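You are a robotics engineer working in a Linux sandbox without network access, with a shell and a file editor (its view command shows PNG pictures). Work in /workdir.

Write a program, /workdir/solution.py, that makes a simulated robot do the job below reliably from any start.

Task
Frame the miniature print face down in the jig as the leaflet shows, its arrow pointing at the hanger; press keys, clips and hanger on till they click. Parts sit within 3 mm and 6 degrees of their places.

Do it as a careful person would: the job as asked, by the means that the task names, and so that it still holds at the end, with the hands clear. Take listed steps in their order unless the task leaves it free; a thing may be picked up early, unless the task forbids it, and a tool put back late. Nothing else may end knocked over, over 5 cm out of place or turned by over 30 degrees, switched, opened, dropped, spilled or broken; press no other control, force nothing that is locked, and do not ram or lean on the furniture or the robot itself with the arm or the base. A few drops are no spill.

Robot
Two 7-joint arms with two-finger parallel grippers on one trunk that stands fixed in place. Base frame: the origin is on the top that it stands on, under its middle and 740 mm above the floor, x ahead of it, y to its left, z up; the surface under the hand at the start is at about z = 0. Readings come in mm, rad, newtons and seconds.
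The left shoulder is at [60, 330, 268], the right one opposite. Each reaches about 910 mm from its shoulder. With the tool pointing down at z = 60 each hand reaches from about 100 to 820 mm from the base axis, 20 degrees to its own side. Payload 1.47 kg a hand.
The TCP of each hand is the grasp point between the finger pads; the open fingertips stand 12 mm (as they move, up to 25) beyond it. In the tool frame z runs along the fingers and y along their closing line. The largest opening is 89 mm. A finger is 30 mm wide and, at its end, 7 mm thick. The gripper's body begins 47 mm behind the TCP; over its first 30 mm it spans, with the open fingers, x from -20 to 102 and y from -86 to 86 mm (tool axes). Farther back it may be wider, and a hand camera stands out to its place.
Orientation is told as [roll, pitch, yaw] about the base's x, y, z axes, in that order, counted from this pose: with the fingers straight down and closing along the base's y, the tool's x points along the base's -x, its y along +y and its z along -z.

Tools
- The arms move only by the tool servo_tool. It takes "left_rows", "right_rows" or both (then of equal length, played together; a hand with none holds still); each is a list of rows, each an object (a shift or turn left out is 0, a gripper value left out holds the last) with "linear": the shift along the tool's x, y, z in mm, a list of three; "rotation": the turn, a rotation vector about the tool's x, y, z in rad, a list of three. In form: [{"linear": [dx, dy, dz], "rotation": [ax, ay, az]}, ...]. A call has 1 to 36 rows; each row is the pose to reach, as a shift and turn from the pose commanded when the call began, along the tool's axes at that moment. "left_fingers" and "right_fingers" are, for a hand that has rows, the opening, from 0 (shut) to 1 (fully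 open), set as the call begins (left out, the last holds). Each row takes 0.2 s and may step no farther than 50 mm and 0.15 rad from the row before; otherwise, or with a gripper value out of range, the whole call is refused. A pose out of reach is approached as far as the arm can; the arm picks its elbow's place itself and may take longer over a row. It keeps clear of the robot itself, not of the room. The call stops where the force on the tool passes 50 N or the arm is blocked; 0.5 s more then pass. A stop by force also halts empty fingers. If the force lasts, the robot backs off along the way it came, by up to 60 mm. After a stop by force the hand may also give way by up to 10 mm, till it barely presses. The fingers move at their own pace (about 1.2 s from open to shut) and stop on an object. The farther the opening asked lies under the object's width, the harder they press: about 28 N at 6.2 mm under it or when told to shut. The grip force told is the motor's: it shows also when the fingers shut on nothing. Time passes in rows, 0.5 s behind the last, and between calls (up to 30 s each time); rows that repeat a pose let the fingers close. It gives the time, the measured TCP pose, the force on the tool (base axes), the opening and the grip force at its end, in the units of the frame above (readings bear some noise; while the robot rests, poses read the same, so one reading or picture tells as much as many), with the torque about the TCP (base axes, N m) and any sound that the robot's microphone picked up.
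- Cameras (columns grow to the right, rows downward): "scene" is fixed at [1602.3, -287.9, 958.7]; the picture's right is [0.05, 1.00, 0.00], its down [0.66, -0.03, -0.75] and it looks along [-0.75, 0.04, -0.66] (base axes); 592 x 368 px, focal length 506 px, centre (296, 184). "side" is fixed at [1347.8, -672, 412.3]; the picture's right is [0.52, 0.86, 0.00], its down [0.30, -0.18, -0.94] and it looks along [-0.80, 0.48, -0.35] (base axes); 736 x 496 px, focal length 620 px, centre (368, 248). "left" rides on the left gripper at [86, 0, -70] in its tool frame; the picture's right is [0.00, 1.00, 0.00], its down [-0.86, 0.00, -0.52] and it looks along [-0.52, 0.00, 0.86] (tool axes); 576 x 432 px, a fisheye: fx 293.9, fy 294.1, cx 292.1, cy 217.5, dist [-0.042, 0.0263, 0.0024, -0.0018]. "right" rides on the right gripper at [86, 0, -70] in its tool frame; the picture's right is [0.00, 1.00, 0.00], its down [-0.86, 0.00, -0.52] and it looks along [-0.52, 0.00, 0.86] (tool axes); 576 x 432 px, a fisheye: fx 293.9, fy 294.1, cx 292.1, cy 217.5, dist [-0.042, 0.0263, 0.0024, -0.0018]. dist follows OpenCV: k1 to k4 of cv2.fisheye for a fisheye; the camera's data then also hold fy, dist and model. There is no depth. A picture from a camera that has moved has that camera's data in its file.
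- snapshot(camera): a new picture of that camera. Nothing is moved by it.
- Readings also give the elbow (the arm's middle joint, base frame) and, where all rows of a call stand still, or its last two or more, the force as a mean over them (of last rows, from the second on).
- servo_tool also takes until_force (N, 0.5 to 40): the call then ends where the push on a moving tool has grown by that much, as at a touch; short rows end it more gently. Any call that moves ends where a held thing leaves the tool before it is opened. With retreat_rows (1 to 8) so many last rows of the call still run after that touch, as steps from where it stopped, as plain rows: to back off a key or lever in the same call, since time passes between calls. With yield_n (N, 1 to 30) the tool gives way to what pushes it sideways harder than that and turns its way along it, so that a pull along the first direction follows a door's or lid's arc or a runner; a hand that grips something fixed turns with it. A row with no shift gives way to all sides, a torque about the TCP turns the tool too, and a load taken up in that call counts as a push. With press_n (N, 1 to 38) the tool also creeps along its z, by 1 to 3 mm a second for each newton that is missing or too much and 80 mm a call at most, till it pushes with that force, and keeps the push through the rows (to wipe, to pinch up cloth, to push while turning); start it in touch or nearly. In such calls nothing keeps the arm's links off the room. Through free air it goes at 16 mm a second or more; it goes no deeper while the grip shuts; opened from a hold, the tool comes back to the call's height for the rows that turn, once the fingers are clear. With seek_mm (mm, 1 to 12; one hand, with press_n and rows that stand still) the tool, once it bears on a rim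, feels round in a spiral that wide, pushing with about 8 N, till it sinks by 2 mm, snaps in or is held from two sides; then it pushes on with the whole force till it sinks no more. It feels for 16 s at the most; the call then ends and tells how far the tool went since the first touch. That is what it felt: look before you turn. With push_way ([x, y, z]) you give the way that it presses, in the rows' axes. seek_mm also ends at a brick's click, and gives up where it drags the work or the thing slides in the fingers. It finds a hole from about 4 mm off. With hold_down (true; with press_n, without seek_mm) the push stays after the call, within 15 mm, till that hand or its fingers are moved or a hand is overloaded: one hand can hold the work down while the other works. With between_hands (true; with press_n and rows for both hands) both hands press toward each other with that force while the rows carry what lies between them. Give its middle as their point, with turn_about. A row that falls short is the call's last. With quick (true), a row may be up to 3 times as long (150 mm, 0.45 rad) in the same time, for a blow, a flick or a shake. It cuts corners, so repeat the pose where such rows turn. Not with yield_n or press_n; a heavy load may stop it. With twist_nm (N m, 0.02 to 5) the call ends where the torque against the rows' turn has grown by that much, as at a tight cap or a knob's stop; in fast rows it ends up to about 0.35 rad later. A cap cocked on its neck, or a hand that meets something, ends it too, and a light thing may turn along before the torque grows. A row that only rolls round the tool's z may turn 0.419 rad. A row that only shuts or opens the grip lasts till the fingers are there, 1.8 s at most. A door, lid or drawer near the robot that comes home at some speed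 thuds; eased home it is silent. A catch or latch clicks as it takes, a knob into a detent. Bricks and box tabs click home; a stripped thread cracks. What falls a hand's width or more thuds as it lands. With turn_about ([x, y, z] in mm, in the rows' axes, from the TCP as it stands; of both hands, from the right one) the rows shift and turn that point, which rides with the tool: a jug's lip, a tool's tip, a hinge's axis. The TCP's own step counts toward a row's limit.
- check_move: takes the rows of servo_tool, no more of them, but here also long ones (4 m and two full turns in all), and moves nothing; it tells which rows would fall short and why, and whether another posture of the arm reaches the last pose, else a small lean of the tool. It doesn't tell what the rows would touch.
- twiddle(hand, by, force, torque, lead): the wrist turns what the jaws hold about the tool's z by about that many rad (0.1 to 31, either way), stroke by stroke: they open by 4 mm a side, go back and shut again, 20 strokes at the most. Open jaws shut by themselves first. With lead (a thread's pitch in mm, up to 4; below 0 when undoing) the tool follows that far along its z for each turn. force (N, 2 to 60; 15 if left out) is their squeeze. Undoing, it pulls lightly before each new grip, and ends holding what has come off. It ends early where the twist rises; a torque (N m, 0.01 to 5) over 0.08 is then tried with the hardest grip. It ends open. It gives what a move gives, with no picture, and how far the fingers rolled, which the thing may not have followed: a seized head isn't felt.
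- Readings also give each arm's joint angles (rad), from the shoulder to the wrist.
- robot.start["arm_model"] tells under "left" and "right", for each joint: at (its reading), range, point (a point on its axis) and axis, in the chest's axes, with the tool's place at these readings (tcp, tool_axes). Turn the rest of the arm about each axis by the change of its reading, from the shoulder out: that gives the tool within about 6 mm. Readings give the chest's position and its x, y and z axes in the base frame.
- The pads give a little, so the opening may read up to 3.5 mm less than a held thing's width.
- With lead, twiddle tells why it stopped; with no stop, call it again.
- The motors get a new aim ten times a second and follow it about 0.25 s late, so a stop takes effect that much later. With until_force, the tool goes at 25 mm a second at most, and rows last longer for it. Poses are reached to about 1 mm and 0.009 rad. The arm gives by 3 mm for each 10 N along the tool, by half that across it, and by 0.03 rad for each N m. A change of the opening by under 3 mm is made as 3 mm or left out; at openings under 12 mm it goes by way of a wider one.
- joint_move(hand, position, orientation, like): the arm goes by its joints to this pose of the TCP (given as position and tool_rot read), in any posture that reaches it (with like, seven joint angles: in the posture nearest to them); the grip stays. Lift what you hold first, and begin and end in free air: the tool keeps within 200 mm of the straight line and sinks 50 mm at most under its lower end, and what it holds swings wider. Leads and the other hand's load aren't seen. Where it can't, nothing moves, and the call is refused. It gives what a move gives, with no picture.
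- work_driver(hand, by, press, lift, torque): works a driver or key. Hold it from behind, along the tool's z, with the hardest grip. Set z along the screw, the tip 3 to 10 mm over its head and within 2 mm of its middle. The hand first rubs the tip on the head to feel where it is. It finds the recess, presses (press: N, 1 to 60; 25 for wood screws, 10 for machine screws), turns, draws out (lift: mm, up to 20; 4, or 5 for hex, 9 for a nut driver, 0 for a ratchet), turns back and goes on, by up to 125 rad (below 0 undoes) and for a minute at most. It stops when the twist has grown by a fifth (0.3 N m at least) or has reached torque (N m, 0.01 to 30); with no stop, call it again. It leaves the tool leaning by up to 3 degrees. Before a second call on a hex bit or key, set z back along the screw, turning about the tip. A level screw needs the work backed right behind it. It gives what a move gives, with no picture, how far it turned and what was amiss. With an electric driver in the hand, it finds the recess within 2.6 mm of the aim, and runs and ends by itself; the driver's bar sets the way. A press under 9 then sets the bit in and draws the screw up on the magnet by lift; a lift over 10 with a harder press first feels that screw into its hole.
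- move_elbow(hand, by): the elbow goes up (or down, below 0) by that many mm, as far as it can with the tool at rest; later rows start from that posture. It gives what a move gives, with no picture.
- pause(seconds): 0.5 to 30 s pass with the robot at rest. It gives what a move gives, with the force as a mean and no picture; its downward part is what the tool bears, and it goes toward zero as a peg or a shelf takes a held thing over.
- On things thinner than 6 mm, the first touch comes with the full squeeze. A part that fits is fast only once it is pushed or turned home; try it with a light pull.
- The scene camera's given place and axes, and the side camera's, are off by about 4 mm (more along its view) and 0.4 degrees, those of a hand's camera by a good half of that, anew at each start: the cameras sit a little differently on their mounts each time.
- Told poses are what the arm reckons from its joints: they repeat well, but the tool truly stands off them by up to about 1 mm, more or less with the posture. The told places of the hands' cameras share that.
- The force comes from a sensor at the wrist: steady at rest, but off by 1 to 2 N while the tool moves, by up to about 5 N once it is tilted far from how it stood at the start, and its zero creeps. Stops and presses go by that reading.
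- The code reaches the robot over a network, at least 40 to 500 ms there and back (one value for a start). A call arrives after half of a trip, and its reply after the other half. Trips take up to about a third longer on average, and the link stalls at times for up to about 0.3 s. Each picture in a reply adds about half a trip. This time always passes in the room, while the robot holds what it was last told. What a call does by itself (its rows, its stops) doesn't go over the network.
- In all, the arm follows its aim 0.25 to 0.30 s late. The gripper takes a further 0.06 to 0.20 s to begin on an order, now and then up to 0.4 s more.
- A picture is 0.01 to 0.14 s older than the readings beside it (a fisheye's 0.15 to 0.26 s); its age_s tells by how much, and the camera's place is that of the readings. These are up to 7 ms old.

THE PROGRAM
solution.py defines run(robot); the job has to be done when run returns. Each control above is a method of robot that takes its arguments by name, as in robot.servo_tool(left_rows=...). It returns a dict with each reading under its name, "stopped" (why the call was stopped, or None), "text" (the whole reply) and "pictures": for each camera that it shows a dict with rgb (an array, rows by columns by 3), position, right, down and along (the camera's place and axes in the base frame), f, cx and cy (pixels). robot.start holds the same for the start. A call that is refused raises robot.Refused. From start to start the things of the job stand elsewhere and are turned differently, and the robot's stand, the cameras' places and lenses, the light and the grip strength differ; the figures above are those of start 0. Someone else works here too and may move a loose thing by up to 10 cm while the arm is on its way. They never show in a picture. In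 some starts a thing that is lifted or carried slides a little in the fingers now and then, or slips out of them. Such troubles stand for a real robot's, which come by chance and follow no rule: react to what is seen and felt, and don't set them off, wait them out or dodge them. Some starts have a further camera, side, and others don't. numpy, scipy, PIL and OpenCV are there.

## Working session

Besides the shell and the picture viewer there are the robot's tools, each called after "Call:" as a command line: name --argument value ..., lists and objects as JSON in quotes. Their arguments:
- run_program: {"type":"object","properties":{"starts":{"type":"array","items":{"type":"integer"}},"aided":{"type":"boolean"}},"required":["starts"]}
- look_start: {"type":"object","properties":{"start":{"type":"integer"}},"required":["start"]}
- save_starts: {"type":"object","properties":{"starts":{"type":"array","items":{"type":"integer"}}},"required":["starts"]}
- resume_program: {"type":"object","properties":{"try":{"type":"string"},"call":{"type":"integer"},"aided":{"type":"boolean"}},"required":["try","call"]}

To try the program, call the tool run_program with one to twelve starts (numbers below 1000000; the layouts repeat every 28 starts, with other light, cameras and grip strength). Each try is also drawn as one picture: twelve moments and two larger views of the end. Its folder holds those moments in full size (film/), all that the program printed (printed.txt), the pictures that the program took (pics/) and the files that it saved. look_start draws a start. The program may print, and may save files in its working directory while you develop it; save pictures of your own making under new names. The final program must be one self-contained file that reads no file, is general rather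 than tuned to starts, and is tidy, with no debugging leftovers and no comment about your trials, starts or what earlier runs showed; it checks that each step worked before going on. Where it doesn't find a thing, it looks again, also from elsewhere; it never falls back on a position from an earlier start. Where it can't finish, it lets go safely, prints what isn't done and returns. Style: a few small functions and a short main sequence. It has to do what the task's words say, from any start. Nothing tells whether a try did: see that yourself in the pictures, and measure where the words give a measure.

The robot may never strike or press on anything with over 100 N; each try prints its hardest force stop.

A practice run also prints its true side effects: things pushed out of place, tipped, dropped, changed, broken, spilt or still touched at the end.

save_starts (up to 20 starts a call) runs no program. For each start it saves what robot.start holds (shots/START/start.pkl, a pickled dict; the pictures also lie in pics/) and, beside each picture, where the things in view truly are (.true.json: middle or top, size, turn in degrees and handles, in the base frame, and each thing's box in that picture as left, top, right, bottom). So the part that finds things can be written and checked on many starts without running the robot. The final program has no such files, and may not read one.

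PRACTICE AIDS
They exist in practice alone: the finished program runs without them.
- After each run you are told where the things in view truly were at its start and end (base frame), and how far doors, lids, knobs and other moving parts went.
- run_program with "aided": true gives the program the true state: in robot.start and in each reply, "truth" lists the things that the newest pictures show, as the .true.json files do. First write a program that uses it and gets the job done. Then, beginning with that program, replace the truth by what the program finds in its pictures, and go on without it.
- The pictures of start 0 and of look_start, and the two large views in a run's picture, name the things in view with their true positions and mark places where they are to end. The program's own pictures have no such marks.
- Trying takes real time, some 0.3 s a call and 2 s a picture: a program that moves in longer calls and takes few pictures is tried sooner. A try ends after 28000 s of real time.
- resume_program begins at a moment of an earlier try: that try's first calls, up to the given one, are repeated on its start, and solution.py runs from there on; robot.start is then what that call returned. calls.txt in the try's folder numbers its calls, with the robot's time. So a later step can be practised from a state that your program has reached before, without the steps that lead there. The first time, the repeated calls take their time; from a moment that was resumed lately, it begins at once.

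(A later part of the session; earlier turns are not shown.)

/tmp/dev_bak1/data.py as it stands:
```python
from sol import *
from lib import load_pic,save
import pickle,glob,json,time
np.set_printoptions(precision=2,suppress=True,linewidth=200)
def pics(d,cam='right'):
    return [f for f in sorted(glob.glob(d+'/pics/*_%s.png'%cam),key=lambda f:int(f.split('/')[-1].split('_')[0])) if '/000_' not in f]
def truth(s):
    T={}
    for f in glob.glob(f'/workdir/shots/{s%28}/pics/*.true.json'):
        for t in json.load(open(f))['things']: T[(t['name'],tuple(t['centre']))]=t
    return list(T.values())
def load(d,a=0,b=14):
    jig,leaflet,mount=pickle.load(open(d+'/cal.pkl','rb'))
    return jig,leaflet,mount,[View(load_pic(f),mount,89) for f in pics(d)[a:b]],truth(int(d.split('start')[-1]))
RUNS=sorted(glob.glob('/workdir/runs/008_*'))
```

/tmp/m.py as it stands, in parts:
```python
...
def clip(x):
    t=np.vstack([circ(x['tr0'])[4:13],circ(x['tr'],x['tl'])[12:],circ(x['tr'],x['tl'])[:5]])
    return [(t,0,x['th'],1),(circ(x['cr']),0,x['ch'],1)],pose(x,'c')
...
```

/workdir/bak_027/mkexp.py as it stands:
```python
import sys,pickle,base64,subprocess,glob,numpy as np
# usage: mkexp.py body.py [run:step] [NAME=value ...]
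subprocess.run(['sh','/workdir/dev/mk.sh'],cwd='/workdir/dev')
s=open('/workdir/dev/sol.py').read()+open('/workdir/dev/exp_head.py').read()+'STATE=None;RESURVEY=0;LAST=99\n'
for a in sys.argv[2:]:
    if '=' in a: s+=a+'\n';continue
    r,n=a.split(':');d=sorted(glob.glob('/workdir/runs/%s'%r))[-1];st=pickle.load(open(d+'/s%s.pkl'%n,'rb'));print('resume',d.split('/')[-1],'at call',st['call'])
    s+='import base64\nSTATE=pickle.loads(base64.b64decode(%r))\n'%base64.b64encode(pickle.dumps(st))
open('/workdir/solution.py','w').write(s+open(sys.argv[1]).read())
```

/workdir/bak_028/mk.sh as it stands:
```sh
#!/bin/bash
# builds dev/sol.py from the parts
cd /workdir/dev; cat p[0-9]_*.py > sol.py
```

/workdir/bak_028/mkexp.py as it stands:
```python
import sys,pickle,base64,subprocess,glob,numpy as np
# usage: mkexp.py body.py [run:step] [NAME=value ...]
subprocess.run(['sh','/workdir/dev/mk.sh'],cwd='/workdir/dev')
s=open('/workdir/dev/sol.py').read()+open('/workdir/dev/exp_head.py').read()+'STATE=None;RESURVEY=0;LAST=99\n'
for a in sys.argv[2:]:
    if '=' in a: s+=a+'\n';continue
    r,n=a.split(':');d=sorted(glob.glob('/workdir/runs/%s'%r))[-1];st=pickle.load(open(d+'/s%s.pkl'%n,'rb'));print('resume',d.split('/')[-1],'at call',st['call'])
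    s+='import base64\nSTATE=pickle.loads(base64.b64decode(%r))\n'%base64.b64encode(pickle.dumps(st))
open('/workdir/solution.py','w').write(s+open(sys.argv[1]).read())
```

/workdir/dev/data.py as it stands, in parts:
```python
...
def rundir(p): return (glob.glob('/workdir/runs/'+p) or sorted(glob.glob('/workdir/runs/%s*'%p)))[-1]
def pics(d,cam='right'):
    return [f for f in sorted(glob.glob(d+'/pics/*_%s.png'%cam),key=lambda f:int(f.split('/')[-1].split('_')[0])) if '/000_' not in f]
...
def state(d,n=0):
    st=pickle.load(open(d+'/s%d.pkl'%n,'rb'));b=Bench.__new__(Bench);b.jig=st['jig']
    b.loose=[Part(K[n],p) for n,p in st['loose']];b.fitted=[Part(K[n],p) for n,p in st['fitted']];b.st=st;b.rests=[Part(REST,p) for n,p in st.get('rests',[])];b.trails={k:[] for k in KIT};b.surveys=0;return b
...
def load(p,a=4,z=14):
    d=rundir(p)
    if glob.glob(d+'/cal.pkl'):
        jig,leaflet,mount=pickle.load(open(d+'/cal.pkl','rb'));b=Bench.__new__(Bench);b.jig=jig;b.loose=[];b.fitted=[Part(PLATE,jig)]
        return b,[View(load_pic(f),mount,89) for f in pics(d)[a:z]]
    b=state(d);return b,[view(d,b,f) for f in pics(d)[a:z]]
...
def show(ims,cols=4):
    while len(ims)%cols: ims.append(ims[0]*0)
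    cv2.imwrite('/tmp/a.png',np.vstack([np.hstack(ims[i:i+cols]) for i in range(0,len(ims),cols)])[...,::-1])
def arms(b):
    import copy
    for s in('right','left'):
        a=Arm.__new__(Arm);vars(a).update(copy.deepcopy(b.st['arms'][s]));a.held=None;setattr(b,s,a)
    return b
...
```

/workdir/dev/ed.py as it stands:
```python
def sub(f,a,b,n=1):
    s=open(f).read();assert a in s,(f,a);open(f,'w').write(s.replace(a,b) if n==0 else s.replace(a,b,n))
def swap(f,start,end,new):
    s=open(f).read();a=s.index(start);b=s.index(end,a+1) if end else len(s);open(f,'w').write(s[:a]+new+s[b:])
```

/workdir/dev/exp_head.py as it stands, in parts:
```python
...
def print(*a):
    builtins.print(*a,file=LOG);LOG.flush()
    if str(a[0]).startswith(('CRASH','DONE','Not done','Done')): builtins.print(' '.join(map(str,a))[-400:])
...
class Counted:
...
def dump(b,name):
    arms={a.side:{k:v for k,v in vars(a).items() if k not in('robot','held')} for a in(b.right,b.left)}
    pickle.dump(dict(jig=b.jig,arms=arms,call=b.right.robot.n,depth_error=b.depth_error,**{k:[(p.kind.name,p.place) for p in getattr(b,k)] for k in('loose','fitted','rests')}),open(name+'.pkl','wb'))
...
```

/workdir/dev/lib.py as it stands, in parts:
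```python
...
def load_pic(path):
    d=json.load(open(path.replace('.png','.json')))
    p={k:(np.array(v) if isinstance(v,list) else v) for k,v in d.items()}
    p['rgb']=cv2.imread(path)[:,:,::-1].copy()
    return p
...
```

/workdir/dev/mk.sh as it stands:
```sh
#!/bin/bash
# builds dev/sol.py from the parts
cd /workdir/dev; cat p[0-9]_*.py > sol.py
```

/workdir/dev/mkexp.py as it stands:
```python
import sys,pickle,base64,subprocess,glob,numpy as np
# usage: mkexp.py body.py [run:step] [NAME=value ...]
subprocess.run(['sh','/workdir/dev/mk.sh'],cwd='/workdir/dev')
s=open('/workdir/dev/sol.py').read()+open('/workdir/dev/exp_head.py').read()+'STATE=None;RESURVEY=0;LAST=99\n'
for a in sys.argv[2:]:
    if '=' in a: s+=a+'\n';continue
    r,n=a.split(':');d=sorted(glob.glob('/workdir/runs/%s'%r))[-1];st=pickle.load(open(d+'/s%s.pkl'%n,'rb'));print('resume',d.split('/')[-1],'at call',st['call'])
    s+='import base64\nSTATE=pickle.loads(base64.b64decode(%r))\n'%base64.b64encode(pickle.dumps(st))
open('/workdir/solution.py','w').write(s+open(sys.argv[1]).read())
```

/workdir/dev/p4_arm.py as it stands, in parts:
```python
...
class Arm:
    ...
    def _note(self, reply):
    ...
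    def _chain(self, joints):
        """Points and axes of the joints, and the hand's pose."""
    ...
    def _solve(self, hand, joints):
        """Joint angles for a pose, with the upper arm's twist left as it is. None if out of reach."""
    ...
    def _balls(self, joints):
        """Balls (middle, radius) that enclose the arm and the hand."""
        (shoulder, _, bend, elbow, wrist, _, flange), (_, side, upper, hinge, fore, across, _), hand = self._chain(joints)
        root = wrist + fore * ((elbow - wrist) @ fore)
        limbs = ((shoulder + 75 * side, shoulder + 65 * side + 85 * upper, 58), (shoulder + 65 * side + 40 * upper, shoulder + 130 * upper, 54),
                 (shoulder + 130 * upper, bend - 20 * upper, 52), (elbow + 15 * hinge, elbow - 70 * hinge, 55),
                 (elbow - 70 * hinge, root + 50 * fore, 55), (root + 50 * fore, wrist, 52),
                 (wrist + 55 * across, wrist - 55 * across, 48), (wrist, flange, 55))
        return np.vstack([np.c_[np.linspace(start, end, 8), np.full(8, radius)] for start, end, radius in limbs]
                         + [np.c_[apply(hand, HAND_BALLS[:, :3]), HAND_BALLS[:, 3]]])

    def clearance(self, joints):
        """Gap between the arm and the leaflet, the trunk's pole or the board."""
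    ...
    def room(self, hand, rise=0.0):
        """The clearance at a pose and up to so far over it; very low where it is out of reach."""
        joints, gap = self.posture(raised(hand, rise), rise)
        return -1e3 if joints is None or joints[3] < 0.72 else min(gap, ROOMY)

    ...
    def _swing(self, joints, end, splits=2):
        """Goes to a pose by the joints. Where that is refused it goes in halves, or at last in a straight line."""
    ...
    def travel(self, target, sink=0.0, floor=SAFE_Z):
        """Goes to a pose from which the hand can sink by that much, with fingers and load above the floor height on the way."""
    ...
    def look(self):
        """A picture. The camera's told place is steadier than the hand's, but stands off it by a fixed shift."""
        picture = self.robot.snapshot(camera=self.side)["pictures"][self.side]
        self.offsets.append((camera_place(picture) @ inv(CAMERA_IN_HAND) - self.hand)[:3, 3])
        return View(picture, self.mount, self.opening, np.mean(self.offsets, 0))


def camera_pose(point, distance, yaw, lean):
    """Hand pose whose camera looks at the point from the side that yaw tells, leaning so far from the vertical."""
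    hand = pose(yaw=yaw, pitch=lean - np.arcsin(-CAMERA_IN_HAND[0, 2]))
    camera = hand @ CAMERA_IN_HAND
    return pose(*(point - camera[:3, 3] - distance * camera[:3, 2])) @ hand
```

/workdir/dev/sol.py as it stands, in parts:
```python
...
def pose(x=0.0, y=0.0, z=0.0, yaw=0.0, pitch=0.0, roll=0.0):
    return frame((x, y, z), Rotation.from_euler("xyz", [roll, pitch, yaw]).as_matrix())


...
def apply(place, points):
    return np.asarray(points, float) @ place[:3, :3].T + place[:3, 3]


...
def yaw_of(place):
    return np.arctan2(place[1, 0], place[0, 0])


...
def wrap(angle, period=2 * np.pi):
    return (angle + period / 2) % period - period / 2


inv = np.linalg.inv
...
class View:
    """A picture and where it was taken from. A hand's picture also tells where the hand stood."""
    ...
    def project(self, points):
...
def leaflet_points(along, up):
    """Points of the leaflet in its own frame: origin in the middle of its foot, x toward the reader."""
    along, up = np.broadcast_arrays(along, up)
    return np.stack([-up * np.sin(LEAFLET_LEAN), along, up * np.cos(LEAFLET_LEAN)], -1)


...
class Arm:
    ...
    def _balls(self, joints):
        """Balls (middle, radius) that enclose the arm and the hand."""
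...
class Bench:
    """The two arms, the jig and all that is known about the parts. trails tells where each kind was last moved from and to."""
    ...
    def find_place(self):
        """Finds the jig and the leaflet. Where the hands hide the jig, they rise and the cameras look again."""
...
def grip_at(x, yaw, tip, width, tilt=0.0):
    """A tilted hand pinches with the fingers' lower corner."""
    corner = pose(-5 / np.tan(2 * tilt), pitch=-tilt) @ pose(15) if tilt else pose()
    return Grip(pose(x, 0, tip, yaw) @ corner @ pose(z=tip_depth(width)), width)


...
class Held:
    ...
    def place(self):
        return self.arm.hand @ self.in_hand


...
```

Call:
run_program --starts '[19,2,11]'

```text
start 19: the program ran to its end; ended at 304 s after 196 calls; force stops 0; side effects: none; picture: runs/032_start19/film.png
truly, at the start (base frame, mm): short frame rail middle [719.0, -556.0, 21.0], turned 20.0 degrees; long frame rail middle [750.0, -393.0, 21.0], turned 126.0 degrees; short frame rail middle [255.0, -48.0, 21.0], turned -16.0 degrees; long frame rail middle [405.0, -55.0, 21.0], turned 135.0 degrees; clear pane middle [580.0, -424.0, 18.0], turned 135.0 degrees; window mat middle [647.0, -491.0, 18.0], turned 135.0 degrees; miniature print middle [368.0, -212.0, 18.0], turned 135.0 degrees; backing board middle [301.0, -145.0, 23.0], turned 135.0 degrees; butterfly key middle [767.0, -283.0, 16.0], turned 89.0 degrees; butterfly key middle [699.0, -194.0, 16.0], turned 99.0 degrees; butterfly key middle [475.0, -165.0, 16.0], turned 139.0 degrees; butterfly key middle [519.0, 2.0, 16.0], turned 103.0 degrees; brass clip middle [884.0, -431.0, 15.0], turned -49.0 degrees; brass clip middle [666.0, -260.0, 15.0], turned 135.0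 degrees; brass clip middle [438.0, 73.0, 15.0], turned -53.0 degrees; brass clip middle [520.0, -90.0, 15.0], turned -129.0 degrees
truly, at the end (base frame, mm): short frame rail middle [719.0, -556.0, 21.0], turned 20.0 degrees; long frame rail middle [750.0, -393.0, 21.0], turned 126.0 degrees; short frame rail middle [255.0, -48.0, 21.0], turned -16.0 degrees; long frame rail middle [405.0, -55.0, 21.0], turned 135.0 degrees; clear pane middle [580.0, -424.0, 18.0], turned 135.0 degrees; window mat middle [647.0, -491.0, 18.0], turned 135.0 degrees; miniature print middle [368.0, -212.0, 18.0], turned 135.0 degrees; backing board middle [301.0, -145.0, 23.0], turned 135.0 degrees; butterfly key middle [767.0, -283.0, 16.0], turned 89.0 degrees; butterfly key middle [699.0, -194.0, 16.0], turned 99.0 degrees; butterfly key middle [475.0, -165.0, 16.0], turned 139.0 degrees; butterfly key middle [519.0, 2.0, 16.0], turned 103.0 degrees; brass clip middle [884.0, -431.0, 15.0], turned -49.0 degrees; brass clip middle [666.0, -260.0, 15.0], turned 135.0 degrees; brass clip middle [438.0, 73.0, 15.0], turned -53.0 degrees; brass clip middle [520.0, -90.0, 15.0], turned -129.0 degrees
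DONE

start 2: the program ran to its end; ended at 233 s after 186 calls; force stops 0; side effects: none; picture: runs/032_start2/film.png
truly, at the start (base frame, mm): short frame rail middle [738.0, -546.0, 21.0], turned 37.0 degrees; long frame rail middle [786.0, -417.0, 21.0], turned -34.0 degrees; short frame rail middle [259.0, -9.0, 21.0], turned 48.0 degrees; long frame rail middle [405.0, -55.0, 21.0], turned 135.0 degrees; clear pane middle [580.0, -424.0, 18.0], turned 135.0 degrees; window mat middle [647.0, -491.0, 18.0], turned 135.0 degrees; miniature print middle [368.0, -212.0, 18.0], turned 135.0 degrees; backing board middle [301.0, -145.0, 23.0], turned 135.0 degrees; butterfly key middle [763.0, -283.0, 16.0], turned 120.0 degrees; butterfly key middle [893.0, -413.0, 16.0], turned 57.0 degrees; butterfly key middle [477.0, -63.0, 16.0], turned -63.0 degrees; butterfly key middle [369.0, -92.0, 16.0], turned -38.0 degrees; brass clip middle [667.0, -316.0, 15.0], turned 62.0 degrees; brass clip middle [660.0, -391.0, 15.0], turned -134.0 degrees; brass clip middle [602.0, -96.0, 15.0], turned -136.0 degrees; brass clip middle [522.0, -127.0, 15.0], turned -45.0 degrees
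truly, at the end (base frame, mm): short frame rail middle [738.0, -546.0, 21.0], turned 37.0 degrees; long frame rail middle [786.0, -417.0, 21.0], turned -34.0 degrees; short frame rail middle [259.0, -9.0, 21.0], turned 48.0 degrees; long frame rail middle [405.0, -55.0, 21.0], turned 135.0 degrees; clear pane middle [580.0, -424.0, 18.0], turned 135.0 degrees; window mat middle [647.0, -491.0, 18.0], turned 135.0 degrees; miniature print middle [368.0, -212.0, 18.0], turned 135.0 degrees; backing board middle [301.0, -145.0, 23.0], turned 135.0 degrees; butterfly key middle [763.0, -283.0, 16.0], turned 120.0 degrees; butterfly key middle [893.0, -413.0, 16.0], turned 57.0 degrees; butterfly key middle [477.0, -63.0, 16.0], turned -63.0 degrees; butterfly key middle [369.0, -92.0, 16.0], turned -38.0 degrees; brass clip middle [667.0, -316.0, 15.0], turned 62.0 degrees; brass clip middle [660.0, -391.0, 15.0], turned -134.0 degrees; brass clip middle [602.0, -96.0, 15.0], turned -136.0 degrees; brass clip middle [522.0, -127.0, 15.0], turned -45.0 degrees
DONE

start 11: the program ran to its end; ended at 257 s after 188 calls; force stops 0; side effects: none; picture: runs/032_start11/film.png
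truly, at the start (base frame, mm): short frame rail middle [751.0, -561.0, 21.0], turned 131.0 degrees; long frame rail middle [737.0, -387.0, 21.0], turned 135.0 degrees; short frame rail middle [239.0, -97.0, 21.0], turned -135.0 degrees; long frame rail middle [371.0, -28.0, 21.0], turned -39.0 degrees; clear pane middle [580.0, -424.0, 18.0], turned 135.0 degrees; window mat middle [647.0, -491.0, 18.0], turned 135.0 degrees; miniature print middle [368.0, -212.0, 20.0], turned 135.0 degrees; backing board middle [340.0, -185.0, 23.0], turned 31.0 degrees; butterfly key middle [667.0, -213.0, 16.0], turned -139.0 degrees; butterfly key middle [658.0, -298.0, 16.0], turned -11.0 degrees; butterfly key middle [613.0, -114.0, 16.0], turned 6.0 degrees; butterfly key middle [288.0, -23.0, 16.0], turned 103.0 degrees; brass clip middle [618.0, -338.0, 15.0], turned 89.0 degrees; brass clip middle [715.0, -246.0, 15.0], turned 5.0 degrees; brass clip middle [515.0, -38.0, 15.0], turned -102.0 degrees; brass clip middle [483.0, 7.0, 15.0], turned 16.0 degrees
truly, at the end (base frame, mm): short frame rail middle [751.0, -561.0, 21.0], turned 131.0 degrees; long frame rail middle [737.0, -387.0, 21.0], turned 135.0 degrees; short frame rail middle [239.0, -97.0, 21.0], turned -135.0 degrees; long frame rail middle [371.0, -28.0, 21.0], turned -39.0 degrees; clear pane middle [580.0, -424.0, 18.0], turned 135.0 degrees; window mat middle [647.0, -491.0, 18.0], turned 135.0 degrees; miniature print middle [368.0, -212.0, 20.0], turned 135.0 degrees; backing board middle [340.0, -185.0, 23.0], turned 31.0 degrees; butterfly key middle [667.0, -213.0, 16.0], turned -139.0 degrees; butterfly key middle [658.0, -298.0, 16.0], turned -11.0 degrees; butterfly key middle [613.0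, -114.0, 16.0], turned 6.0 degrees; butterfly key middle [288.0, -23.0, 16.0], turned 103.0 degrees; brass clip middle [618.0, -338.0, 15.0], turned 89.0 degrees; brass clip middle [715.0, -246.0, 15.0], turned 5.0 degrees; brass clip middle [515.0, -38.0, 15.0], turned -102.0 degrees; brass clip middle [483.0, 7.0, 15.0], turned 16.0 degrees
DONE
```

```bash
cd /workdir/dev; for d in ../runs/032*; do echo $d; grep -E '^(reach|next|corner)' $d/log.txt | cut -c1-170 | awk '/^reach/{a[n++]=$0;next}/^next/{print a[n-2];n=0;next}{print}'; done
```

```text
../runs/032_start11
corner [ 150.66 -348.44  266.76] -0.20143248608538805
reach [ 0.8   1.57 -1.72  0.69 -0.04  0.6   0.02] [-77.55   1.33  50.05] False
reach [ 0.55  1.58 -1.75  0.71 -0.01  0.59  0.01] [-63.23   0.55  67.24] False
reach [ 0.4   1.33 -1.67  0.69 -0.13  0.6   0.05] [-52.47  18.94  73.54] False
reach [ 0.28  1.28 -1.7   0.69 -0.07  0.6   0.03] [-42.68  24.72  78.02] True
reach [ 0.15  1.34 -1.69  0.68 -0.09  0.61  0.04] [-31.97  20.67  84.08] False
reach [ 0.04  1.34 -1.68  0.7  -0.1   0.6   0.04] [-22.54  21.68  86.84] False
reach [-0.1   1.21 -1.71  0.71 -0.06  0.59  0.02] [-9.74 33.3  85.53] True
reach [-0.29  1.13 -1.68  0.71 -0.11  0.59  0.04] [ 8.14 40.42 82.57] True
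reach [ 0.79  1.02  1.69  0.7   0.09  0.6  -0.03] [-77.3   27.49  42.3 ] False
reach [ 0.55  1.58  1.76  0.7  -0.02  0.6   0.01] [-63.02   0.41  67.43] False
reach [ 0.4   1.56  1.7   0.7   0.07  0.6  -0.03] [-51.94   2.29  76.27] False
reach [ 0.28  1.56  1.7   0.7   0.08  0.6  -0.04] [-42.43   2.2   81.94] False
reach [ 0.16  1.56  1.7   0.7   0.07  0.6  -0.04] [-32.4    2.26  86.4 ] False
reach [ 0.04  1.5   1.74  0.69  0.03  0.61 -0.01] [-22.27   7.3   89.27] True
reach [-0.1   1.27  1.68  0.69  0.11  0.61 -0.05] [-9.09 28.3  87.38] True
reach [-0.3   1.13  1.68  0.69  0.1   0.61 -0.04] [ 9.06 40.22 82.58] True
../runs/032_start19
corner [ 145.32 -336.62  266.69] -0.08015547893709822
reach [ 0.93  1.57 -1.72  0.71 -0.05  0.59  0.02] [-72.26   1.3   45.63] False
reach [ 0.67  1.56 -1.71  0.69 -0.06  0.61  0.02] [-58.29   1.89  62.49] False
reach [ 0.53  1.35 -1.7   0.7  -0.1   0.6   0.04] [-48.64  16.78  68.25] False
reach [ 0.4   1.28 -1.7   0.69 -0.08  0.61  0.03] [-39.5   22.82  72.28] True
reach [ 0.29  1.35 -1.7   0.7  -0.09  0.59  0.03] [-30.63  18.89  77.53] False
reach [ 0.16  1.22 -1.73  0.7  -0.04  0.59  0.01] [-20.69  29.79  77.39] True
reach [ 0.02  1.13 -1.69  0.7  -0.1   0.6   0.04] [-8.92 37.06 76.5 ] True
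reach [-0.17  1.14 -1.71  0.71 -0.07  0.59  0.02] [ 8.06 36.64 76.8 ] True
reach [ 0.92  1.03  1.72  0.7   0.05  0.6  -0.02] [-71.71  25.13  39.14] False
reach [ 0.67  1.03  1.72  0.7   0.05  0.6  -0.03] [-58.1   33.04  53.27] False
reach [ 0.52  1.54  1.66  0.69  0.13  0.61 -0.04] [-48.57   3.17  70.26] False
reach [ 0.4   1.57  1.72  0.69  0.05  0.61 -0.03] [-39.5    1.58  75.78] False
reach [ 0.29  1.57  1.72  0.69  0.05  0.61 -0.03] [-30.63   1.6   79.78] False
reach [ 0.15  1.54  1.67  0.71  0.14  0.6  -0.06] [-19.69   3.36  83.1 ] True
reach [ 0.01  1.42  1.7   0.71  0.09  0.59 -0.03] [-7.9  14.07 83.94] True
reach [-0.18  1.22  1.71  0.71  0.06  0.59 -0.02] [ 8.91 30.75 79.25] True
../runs/032_start2
corner [ 133.76 -364.11  267.19] -0.4313318480807946
reach [ 0.57  1.56 -1.7   0.71 -0.07  0.59  0.03] [-68.55   1.17  43.44] False
reach [ 0.33  1.56 -1.71  0.71 -0.06  0.59  0.02] [-55.78   1.22  58.94] False
reach [ 0.18  1.35 -1.7   0.71 -0.08  0.59  0.03] [-46.35  15.21  64.87] False
reach [ 0.05  1.28 -1.7   0.7  -0.09  0.6   0.04] [-37.68  21.35  68.64] True
reach [-0.07  1.19 -1.66  0.69 -0.13  0.61  0.05] [-28.5   28.75  70.34] True
reach [-0.19  1.12 -1.67  0.7  -0.12  0.6   0.04] [-19.59  34.66  70.72] True
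reach [-0.33  1.14 -1.71  0.7  -0.06  0.6   0.02] [-8.24 34.13 73.17] True
reach [-0.53  1.13 -1.68  0.69 -0.11  0.61  0.04] [ 7.88 35.17 72.72] True
reach [ 0.56  1.58  1.75  0.72  0.01  0.59 -0.01] [-67.89   0.25  44.48] False
reach [ 0.32  1.57  1.72  0.71  0.05  0.59 -0.02] [-55.19   0.92  59.5 ] False
reach [ 0.16  1.57  1.71  0.71  0.06  0.59 -0.02] [-45.54   1.02  67.17] False
reach [ 0.05  1.57  1.72  0.7   0.05  0.6  -0.02] [-37.53   1.04  71.95] False
reach [-0.08  1.57  1.72  0.71  0.04  0.6  -0.02] [-28.19   0.83  76.1 ] True
reach [-0.2   1.54  1.67  0.72  0.14  0.59 -0.06] [-18.48   2.73  78.98] False
reach [-0.34  1.54  1.67  0.7   0.12  0.6  -0.05] [-7.84  2.78 80.73] False
reach [-0.53  1.27  1.69  0.69  0.09  0.61 -0.03] [ 8.04 24.28 77.02] True
```

```bash
cd /workdir/dev; grep -B1 -A1 leant ../runs/032_start19/log.txt | cut -c1-150 | head -40; grep -A8 'def _balls' ../bak_028/p4_arm.py
cat > e_reach.py <<'E'
def run(robot):
    robot=Counted(robot);b=Bench(robot);b.find_place();arm=b.right;dump(b,'s0')
    corner=apply(arm.leaflet,leaflet_points(210.,310.));bearing=np.arctan2(*(corner-arm.shoulder)[1::-1]);out=[];print('corner',corner,bearing)
    def go(j):
        j=np.array(j);arm._swing(j,arm._chain(j)[2],0);lean='leant' in arm.text
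        (sh,*_),(_,side,upper,*_),h=arm._chain(arm.joints);q=(corner-sh)@np.c_[side,np.cross(side,upper),upper]
        print('reach',arm.joints,q,lean);return lean
    arm.travel(pose(500,-150,350,np.pi))
    l=b.left
    opts=[camera_pose(corner+(20,0,0),d,yaw,lean) for d in(230,280) for lean in(1.7,1.5) for yaw in(1.2,1.0,1.4,0.8)]
    opts+=[camera_pose(corner+(20,0,0),d,yaw,-lean) for d in(260,300) for lean in(1.7,1.5) for yaw in(-1.9,-2.1,-1.7,-2.3)]
    for h in opts:
        print(h[:3,3],l.room(h))
    for h in opts:
        if l.room(h)>5:
            try: l.travel(h);break
            except Trouble as e: print(e)
    for j in([bearing+.48,.9,-1.7],[bearing+.48,1.28,-1.7],[bearing+.48,.9,-1.7],[bearing+.48,.9,0],[bearing+.48,.9,1.7],[bearing+.48,1.28,1.7],[bearing+.48,.9,1.7]):
        go(j+[.7,0,.6,0])
        if j[1]>1:
            arm._note(robot.pause(seconds=2));print(arm.text[-200:]);l.look();out.append(arm.joints);robot.snapshot(camera='scene')
    pickle.dump(out,open('reach.pkl','wb'))
    print('DONE')
E
python3 mkexp.py e_reach.py
```

```text
reach [ 0.4   1.22 -1.72  0.69 -0.06  0.61  0.03] [-39.5   27.33  70.7 ] False
   !! ['the right upper arm leant on something, up to 16 N']
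reach [ 0.4   1.28 -1.7   0.69 -0.08  0.61  0.03] [-39.5   22.82  72.28] True
--
reach [ 0.16  1.13 -1.67  0.7  -0.12  0.6   0.04] [-20.69  36.7   74.37] False
   !! ['the right upper arm leant on something, up to 6 N']
reach [ 0.16  1.22 -1.73  0.7  -0.04  0.59  0.01] [-20.69  29.79  77.39] True
   !! ['the right upper arm leant on something, up to 5 N']
reach [ 0.15  0.69 -1.73  0.68 -0.02  0.61  0.  ] [-19.69  65.02  51.87] True
--
reach [ 0.02  1.07 -1.7   0.69 -0.07  0.61  0.03] [-8.49 41.9  74.01] False
   !! ['the right upper arm leant on something, up to 5 N']
reach [ 0.02  1.13 -1.69  0.7  -0.1   0.6   0.04] [-8.92 37.06 76.5 ] True
--
reach [-0.17  1.06 -1.67  0.71 -0.12  0.6   0.05] [ 7.72 42.97 73.48] False
   !! ['the right upper arm leant on something, up to 20 N']
reach [-0.17  1.14 -1.71  0.71 -0.07  0.59  0.02] [ 8.06 36.64 76.8 ] True
   !! ['the right upper arm leant on something, up to 20 N']
reach [-0.17  0.68 -1.72  0.71 -0.05  0.59  0.01] [ 7.72 66.74 52.84] True
--
reach [ 0.15  1.48  1.68  0.71  0.11  0.59 -0.04] [-19.69   8.92  82.69] False
   !! ['the right upper arm leant on something, up to 4 N']
reach [ 0.15  1.54  1.67  0.71  0.14  0.6  -0.06] [-19.69   3.36  83.1 ] True
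--
reach [ 0.02  1.35  1.71  0.69  0.06  0.6  -0.02] [-8.66 19.56 82.75] False
   !! ['the right upper arm leant on something, up to 6 N']
reach [ 0.01  1.42  1.7   0.71  0.09  0.59 -0.03] [-7.9  14.07 83.94] True
--
reach [-0.18  1.13  1.68  0.7   0.12  0.6  -0.05] [ 8.91 37.44 76.32] False
   !! ['the right upper arm leant on something, up to 17 N']
reach [-0.18  1.22  1.71  0.71  0.06  0.59 -0.02] [ 8.91 30.75 79.25] True
   !! ['the right upper arm leant on something, up to 14 N']
reach [-0.17  0.68  1.72  0.69  0.04  0.61 -0.01] [ 8.06 66.71 52.82] True
    def _balls(self, joints):
        """Balls (middle, radius) that enclose the arm and the hand."""
        (shoulder, _, bend, elbow, wrist, _, flange), (_, side, upper, hinge, fore, across, _), hand = self._chain(joints)
        root = wrist + fore * ((elbow - wrist) @ fore)
        limbs = ((shoulder + 75 * side, shoulder + 65 * side + 85 * upper, 58), (shoulder + 60 * upper, shoulder + 130 * upper, 57),
                 (shoulder + 130 * upper, bend - 20 * upper, 52), (elbow + 15 * hinge, elbow - 70 * hinge, 55),
                 (elbow - 70 * hinge, root + 50 * fore, 55), (root + 50 * fore, wrist, 52),
                 (wrist + 55 * across, wrist - 55 * across, 48), (wrist, flange, 55))
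        return np.vstack([np.c_[np.linspace(start, end, 8), np.full(8, radius)] for start, end, radius in limbs]
```

Call:
run_program --starts '[19]'

```text
start 19: the program ran to its end; ended at 77 s after 44 calls; force stops 0; side effects: none; picture: runs/033_start19/film.png
truly, at the start (base frame, mm): short frame rail middle [719.0, -556.0, 21.0], turned 20.0 degrees; long frame rail middle [750.0, -393.0, 21.0], turned 126.0 degrees; short frame rail middle [255.0, -48.0, 21.0], turned -16.0 degrees; long frame rail middle [405.0, -55.0, 21.0], turned 135.0 degrees; clear pane middle [580.0, -424.0, 18.0], turned 135.0 degrees; window mat middle [647.0, -491.0, 18.0], turned 135.0 degrees; miniature print middle [368.0, -212.0, 18.0], turned 135.0 degrees; backing board middle [301.0, -145.0, 23.0], turned 135.0 degrees; butterfly key middle [767.0, -283.0, 16.0], turned 89.0 degrees; butterfly key middle [699.0, -194.0, 16.0], turned 99.0 degrees; butterfly key middle [475.0, -165.0, 16.0], turned 139.0 degrees; butterfly key middle [519.0, 2.0, 16.0], turned 103.0 degrees; brass clip middle [884.0, -431.0, 15.0], turned -49.0 degrees; brass clip middle [666.0, -260.0, 15.0], turned 135.0 degrees; brass clip middle [438.0, 73.0, 15.0], turned -53.0 degrees; brass clip middle [520.0, -90.0, 15.0], turned -129.0 degrees
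truly, at the end (base frame, mm): short frame rail middle [719.0, -556.0, 21.0], turned 20.0 degrees; long frame rail middle [750.0, -393.0, 21.0], turned 126.0 degrees; short frame rail middle [255.0, -48.0, 21.0], turned -16.0 degrees; long frame rail middle [405.0, -55.0, 21.0], turned 135.0 degrees; clear pane middle [580.0, -424.0, 18.0], turned 135.0 degrees; window mat middle [647.0, -491.0, 18.0], turned 135.0 degrees; miniature print middle [368.0, -212.0, 18.0], turned 135.0 degrees; backing board middle [301.0, -145.0, 23.0], turned 135.0 degrees; butterfly key middle [767.0, -283.0, 16.0], turned 89.0 degrees; butterfly key middle [699.0, -194.0, 16.0], turned 99.0 degrees; butterfly key middle [475.0, -165.0, 16.0], turned 139.0 degrees; butterfly key middle [519.0, 2.0, 16.0], turned 103.0 degrees; brass clip middle [884.0, -431.0, 15.0], turned -49.0 degrees; brass clip middle [666.0, -260.0, 15.0], turned 135.0 degrees; brass clip middle [438.0, 73.0, 15.0], turned -53.0 degrees; brass clip middle [520.0, -90.0, 15.0], turned -129.0 degrees
DONE
```

```bash
cd /workdir/dev; tail -32 ../runs/033_start19/log.txt | cut -c1-200 | grep -v '^\['; ls ../runs/033_start19/pics/*.png | tail -5
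cat > t.py <<'E'
from data import *
d=rundir('033');b=arms(state(d,0));a=b.right;J=pickle.load(open(d+'/reach.pkl','rb'));ims=[]
for f,j in zip(pics(d,'left'),J):
    v=View(load_pic(f));k=2;im=cv2.resize(v.rgb.astype(np.uint8),None,fx=k,fy=k,interpolation=cv2.INTER_CUBIC);pr=lambda p:np.round((v.project(np.array(p))+.5)*k-.5).astype(np.int32)
    P,A,H=a._chain(j)
    cv2.polylines(im,[pr(np.linspace(P[0],P[2],10))],False,(255,0,0),1);cv2.polylines(im,[pr(np.linspace(P[0]-60*A[1],P[0]+100*A[1],10))],False,(0,0,255),1)
    e=np.vstack([leaflet_points(np.linspace(-210,210,20),310),leaflet_points(210,np.linspace(310,0,20))]);cv2.polylines(im,[pr(apply(a.leaflet,e))],False,(255,0,255),1,cv2.LINE_AA)
    ims.append(im[100:764,176:976])
show(ims,2)
E
python3 t.py
```

```text
  refused 0 [ 0.41 -0.01 -0.03  1.71 -0.    1.45 -2.75] [ 0.4  0.9 -1.7  0.7  0.   0.6  0. ]
   !! ['right hand out of reach, approached as far as the arm can: row 4 (row 4: joint 7 at its end (1 is at the shoulder); short by 4.0 m']
reach [ 0.14  0.7   0.65  0.51 -0.59  2.37 -3.06] [-19.1   64.9   52.45] False
  refused 0 [ 0.14  0.7   0.65  0.51 -0.59  2.37 -3.06] [ 0.4   1.28 -1.7   0.7   0.    0.6   0.  ]
   !! ['right hand out of reach, approached as far as the arm can: row 1 (row 1: joint 7 at its end (1 is at the shoulder); short by 19.0 ']
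reach [ 0.13  0.76  0.83  0.41 -0.77  2.44 -3.08] [-18.35  61.48  56.67] False
_joint angles: [0.131, 0.761, 0.826, 0.415, -0.766, 2.438, -3.079]
right_elbow: [281.0, -262.1, 456.0]
chest position: [0.0, 0.2, 267.9]
chest axes: [[1.0, 0.0, 0.0], [0.0, 1.0, 0.0], [0.0, 0.0, 1.0]]
   #6
  refused 0 [ 0.13  0.76  0.83  0.41 -0.77  2.44 -3.08] [ 0.4  0.9 -1.7  0.7  0.   0.6  0. ]
   !! ['right hand out of reach, approached as far as the arm can: row 2 (row 2: the arm would meet the other arm; short by 9.0 mm and 0.0']
reach [ 0.2   0.78  0.81  0.42 -0.7   2.4  -2.92] [-23.82  59.51  56.73] False
  refused 0 [ 0.2   0.78  0.81  0.42 -0.7   2.4  -2.92] [0.4 0.9 0.  0.7 0.  0.6 0. ]
   !! ['right hand out of reach, approached as far as the arm can: row 1 (row 1: the arm is stretched; short by 29.0 mm and 0.07 rad)']
reach [ 0.2   0.78  0.81  0.42 -0.7   2.4  -2.92] [-23.82  59.51  56.73] False
  refused 0 [ 0.2   0.78  0.81  0.42 -0.7   2.4  -2.92] [0.4 0.9 1.7 0.7 0.  0.6 0. ]
   !! ['right hand out of reach, approached as far as the arm can: row 1 (row 1: the arm is stretched; short by 29.0 mm and 0.07 rad)']
reach [ 0.2   0.78  0.81  0.42 -0.7   2.4  -2.92] [-23.82  59.51  56.73] False
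  refused 0 [ 0.2   0.78  0.81  0.42 -0.7   2.4  -2.92] [0.4  1.28 1.7  0.7  0.   0.6  0.  ]
   !! ['right hand out of reach, approached as far as the arm can: row 1 (row 1: joint 7 at its end (1 is at the shoulder); short by 18.0 ']
reach [ 0.24  0.79  0.75  0.4  -0.66  2.4  -2.9 ] [-27.09  58.28  56.54] False
_joint angles: [0.237, 0.787, 0.747, 0.398, -0.663, 2.405, -2.899]
right_elbow: [280.0, -239.9, 448.1]
chest position: [0.0, 0.2, 267.9]
chest axes: [[1.0, 0.0, 0.0], [0.0, 1.0, 0.0], [0.0, 0.0, 1.0]]
   #7
  refused 0 [ 0.24  0.79  0.75  0.4  -0.66  2.4  -2.9 ] [0.4 0.9 1.7 0.7 0.  0.6 0. ]
   !! ['right hand out of reach, approached as far as the arm can: row 2 (row 2: joint 7 at its end (1 is at the shoulder); short by 18.0 ']
reach [ 0.18  0.76  0.64  0.44 -0.62  2.36 -3.04] [-22.83  60.67  55.9 ] False
DONE
../runs/033_start19/pics/027_right.png
../runs/033_start19/pics/040_left.png
../runs/033_start19/pics/041_scene.png
../runs/033_start19/pics/053_left.png
../runs/033_start19/pics/054_scene.png
```

View /tmp/a.png

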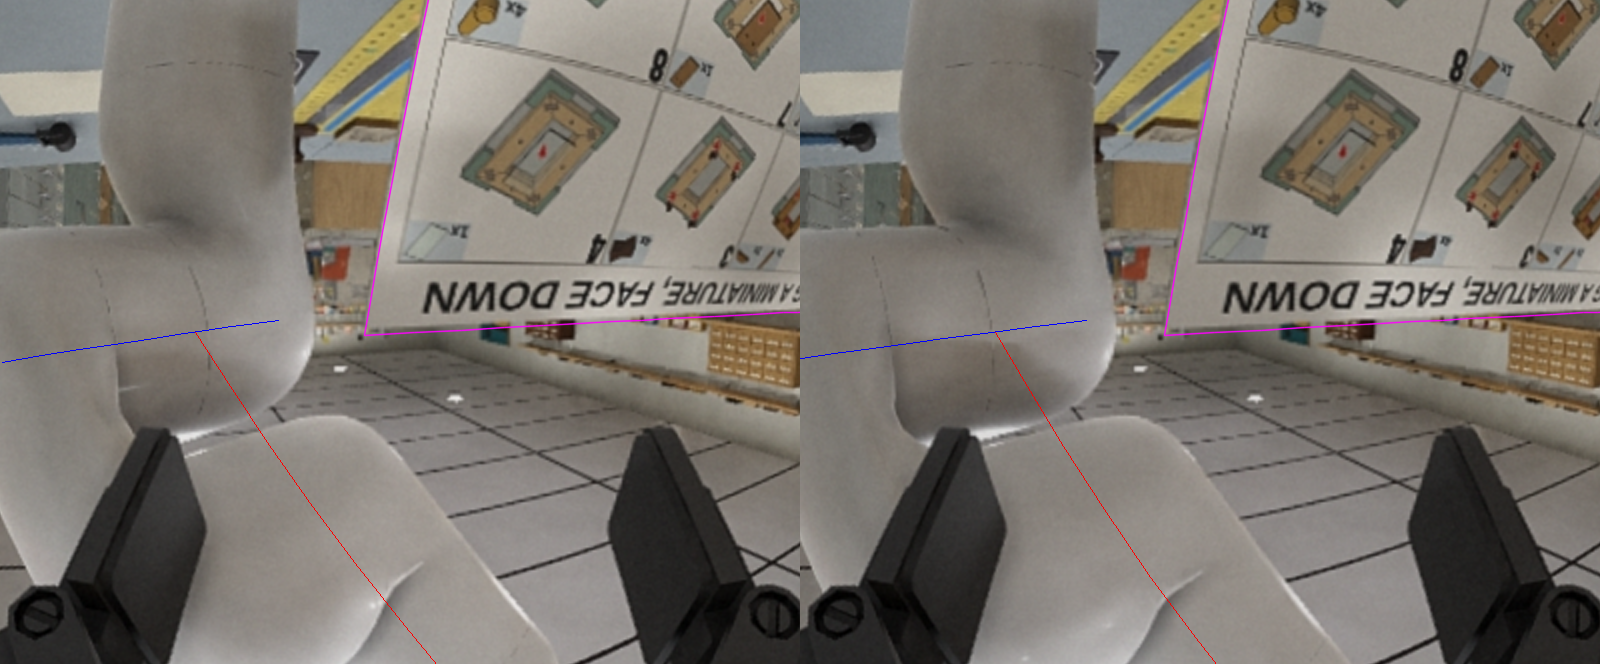

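```bash
cd /workdir/dev; ls ../runs/032_start19/film; cat > t.py <<'E'
import cv2,glob,numpy as np
ims=[]
for r in('032_start19','032_start2'):
    f=sorted(glob.glob('/workdir/runs/%s/film/*.png'%r));a=cv2.imread(f[0]);b=[cv2.imread(x) for x in f];b=[x for x in b if x.shape==a.shape][-1];print(a.shape)
    ims.append(np.hstack([a,b,np.clip(cv2.absdiff(a,b).astype(int)*3,0,255).astype(np.uint8)]))
w=min(i.shape[1] for i in ims)
cv2.imwrite('/tmp/a.png',np.vstack([i[:,:w] for i in ims]))
E
python3 t.py
```

```text
00_0s.png
01_20s.png
02_42s.png
03_62s.png
04_78s.png
05_100s.png
06_120s.png
07_150s.png
08_180s.png
09_213s.png
10_268s.png
11_304s.png
(400, 640, 3)
(400, 640, 3)
```

View /tmp/a.png

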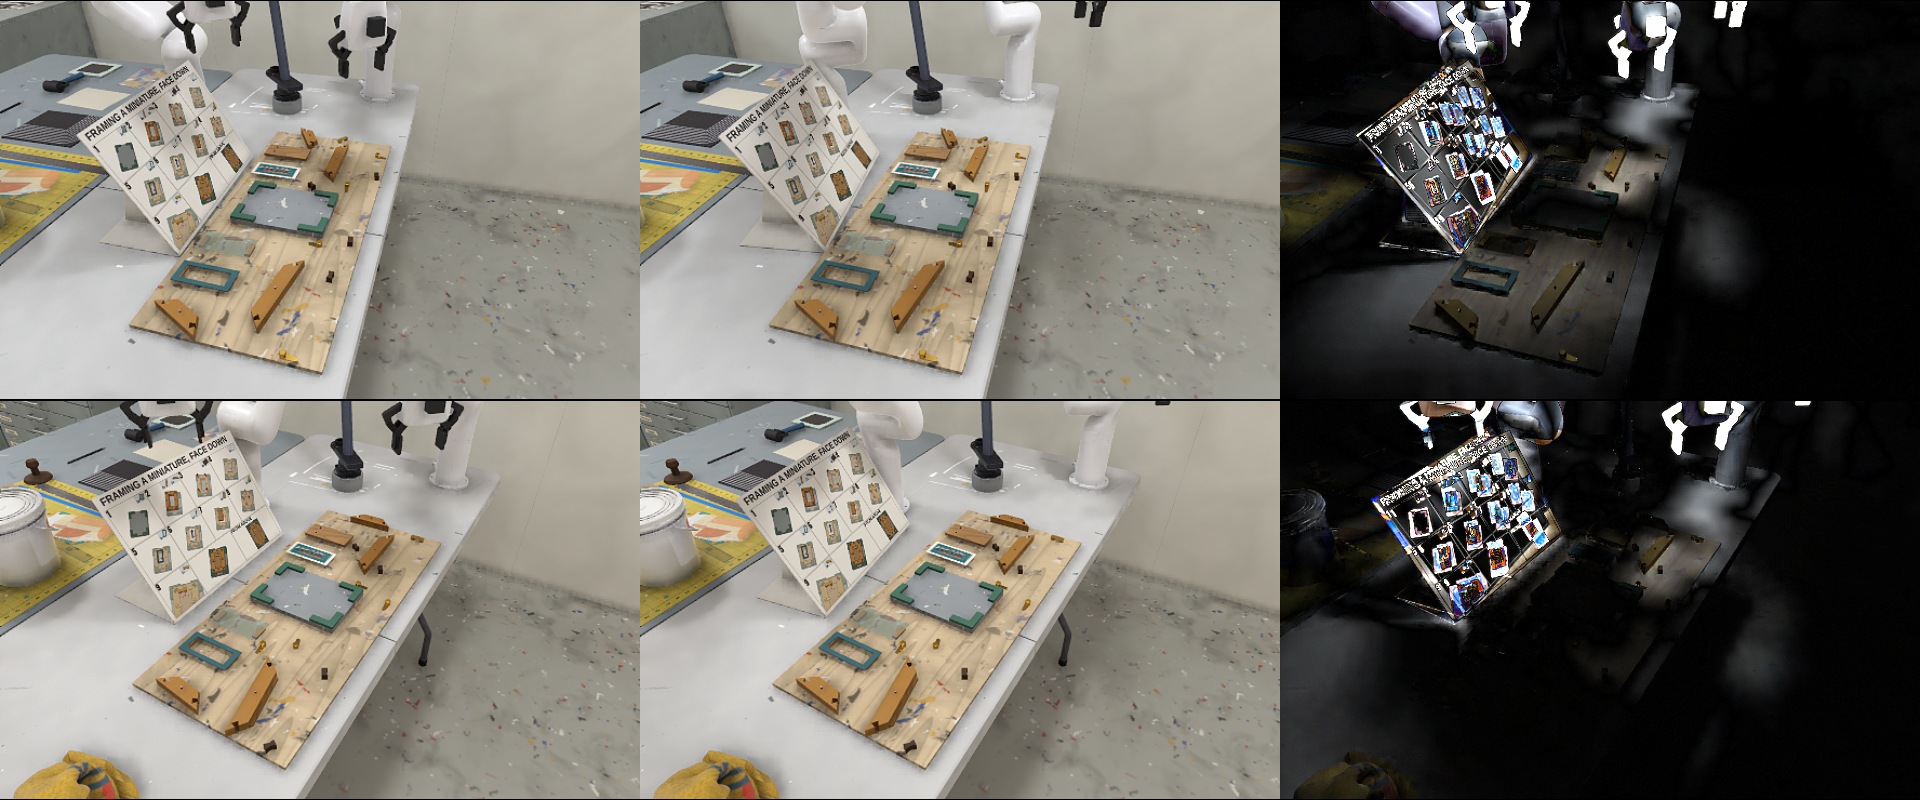

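```bash
cd /workdir/dev
python3 - <<'E'
from ed import *
sub('p4_arm.py','(shoulder + 65 * side + 40 * upper, shoulder + 130 * upper, 54),\n                 (shoulder + 130 * upper, bend - 20 * upper, 52),','(shoulder + 65 * side + 40 * upper, shoulder + 130 * upper, 54),\n                 (shoulder + 80 * upper, bend - 20 * upper, 52),')
E
sh mk.sh; cat > t.py <<'E'
from data import *
from scipy.optimize import minimize
d=rundir('032_start19');b=arms(state(d,0));a=b.right
tgt=np.array([884,-431,9.]);
for name,yaw in(('clip',np.radians(-49)),):
  hub=tgt-np.array([np.cos(yaw),np.sin(yaw),0])*0
  for tilt in(.7,.9,1.0,1.1):
    best=None
    for hy in np.arange(-1.3,0.5,.2):
      g=grip_at(0,hy,3,12,tilt).hand;h=pose(*hub)@g
      for tw in np.arange(-2.8,.1,.15):
        bearing=np.arctan2(*(h[:2,3]-a.shoulder[:2])[::-1]);j=a._solve(h,np.array([bearing-tw,.3,tw,1.9,0,1,wrap(bearing-yaw_of(h))]))
        if j is None: j=a._solve(h,np.array([bearing+.5,1.5,tw,.9,1.5,.6,-.3]))
        if j is None: continue
        c=a.clearance(j)
        if best is None or c>best[0]: best=(c,hy,j,a.room(h),a.room(h,50))
    print(tilt,best)
print(a.model['range'])
E
python3 t.py
```

```text
0.7 (np.float64(-11.08084115156246), np.float64(-0.30000000000000027), array([ 0.45,  1.66, -1.45,  0.94,  1.76,  0.74, -0.29]), -1000.0, -1000.0)
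0.9 (np.float64(-3.555815512231298), np.float64(-0.30000000000000027), array([ 0.56,  1.84, -1.6 ,  1.08,  2.14,  0.61, -0.41]), np.float64(-3.4982151417771803), np.float64(-3.4982151417771803))
1.0 (np.float64(-1.7439191577798852), np.float64(-0.30000000000000027), array([ 0.59,  1.89, -1.6 ,  1.1 ,  2.27,  0.5 , -0.48]), np.float64(-1.8367687482136645), np.float64(-1.8367687482136645))
1.1 (np.float64(-1.2096406915676141), np.float64(-0.10000000000000031), array([ 0.6 ,  1.91, -1.6 ,  1.17,  2.74,  0.59, -0.99]), np.float64(-1.109420724414754), np.float64(-1.109420724414754))
[[-3.05  3.05]
 [-2.02  2.06]
 [-3.05  3.05]
 [-0.05  3.16]
 [-3.05  3.05]
 [-1.66  3.11]
 [-3.05  3.05]]
```

```bash
cd /workdir/dev; cat > t.py <<'E'
from data import *
d=rundir('032_start19');b=arms(state(d,0));a=b.right
def gaps(j):
    balls=a._balls(j);local=apply(inv(a.leaflet),balls[:,:3]);nearest=leaflet_points(np.clip(local[:,1],-210,210),np.clip(local@leaflet_points(0.,1.),0,310))
    g=np.linalg.norm(local-nearest,axis=1)-balls[:,3];return np.r_[g[:64].reshape(8,8).min(1),g[64:].min(),(balls[:-2,2]-balls[:-2,3]).min()-9]
tgt=np.array([884,-431,9.]);
for tilt in(.8,.9,1.0,1.1):
    best=[]
    for hy in np.arange(-1.3,0.5,.1):
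      g=grip_at(0,hy,3,12,tilt).hand;h=pose(*tgt)@g
      for tw in np.arange(-2.2,-1,.1):
        bearing=np.arctan2(*(h[:2,3]-a.shoulder[:2])[::-1]);j=a._solve(h,np.array([bearing-tw,.3,tw,1.9,0,1,wrap(bearing-yaw_of(h))]))
        if j is None: continue
        best.append((a.clearance(j),hy,j))
    for c,hy,j in sorted(best,key=lambda x:-x[0])[:2]: print(tilt,'%.1f %.1f'%(c,hy),j,gaps(j))
E
python3 t.py
```

```text
0.8 -6.5 -0.3 [ 0.51  1.73 -1.5   1.03  1.94  0.66 -0.37] [ 51.54   4.64  -6.51  93.7  144.13 174.01 166.14 211.52 244.52  40.58]
0.8 -6.5 -0.3 [ 0.51  1.67 -1.4   1.02  1.85  0.6  -0.39] [ 51.53   7.6   -6.51 101.11 144.98 183.3  167.34 213.05 244.53  40.58]
0.9 -3.5 -0.3 [ 0.56  1.78 -1.5   1.07  2.07  0.55 -0.45] [ 54.75   5.74  -3.5   89.48 143.16 167.48 154.   200.57 234.72  35.01]
0.9 -3.6 -0.3 [ 0.56  1.84 -1.6   1.08  2.14  0.61 -0.41] [ 54.57   2.08  -3.56  79.77 139.26 155.09 151.54 197.59 234.63  34.99]
1.0 -1.7 -0.3 [ 0.59  1.89 -1.6   1.1   2.27  0.5  -0.48] [ 56.4    1.64  -1.74  71.67 134.04 144.63 139.55 186.36 225.6   28.79]
1.0 -1.8 -0.2 [ 0.59  1.88 -1.6   1.13  2.44  0.57 -0.69] [ 56.37   2.09  -1.8   73.6  135.46 146.28 134.22 181.7  219.37  28.79]
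1.1 -1.1 -0.2 [ 0.6   1.84 -1.5   1.11  2.58  0.43 -0.9 ] [ 57.24   5.05  -1.1   78.83 136.96 153.29 135.68 180.81 210.45  11.38]
1.1 -1.1 -0.1 [ 0.59  1.83 -1.5   1.16  2.71  0.56 -1.08] [ 57.26   5.84  -1.11  81.87 139.12 155.46 129.12 172.57 204.73  16.76]
```

```bash
cd /workdir/dev; cat > t.py <<'E'
from data import *
d=rundir('033');b=arms(state(d,0));a=b.right;J=pickle.load(open(d+'/reach.pkl','rb'));ims=[]
for f,j in zip(pics(d,'left'),J):
    v=View(load_pic(f));k=2.5;im=cv2.resize(v.rgb.astype(np.uint8),None,fx=k,fy=k,interpolation=cv2.INTER_CUBIC);pr=lambda p:np.round((v.project(np.array(p))+.5)*k-.5).astype(np.int32)
    P,A,H=a._chain(j);C=P[0]+np.arange(60,240,20)[:,None]*A[2]
    for r,col in((42,(0,0,255)),(46,(0,200,0)),(50,(255,0,0))):
      for sg in(1,-1):
        w=C-v.place[:3,3];w-=np.outer(w@A[2],A[2]);D=np.linalg.norm(w[0]);w/=D;u=np.cross(w,A[2])*sg
        for p in pr(C+r*(u*np.sqrt(1-(r/D)**2)-w*r/D)): cv2.circle(im,tuple(int(x) for x in p),2,col,-1)
    print((u@A[1])[0]);ims.append(im[480:1080,300:1100])
show(ims,2)
E
python3 t.py
```

```text
-0.7006427309953436
-0.7653647858611046
```

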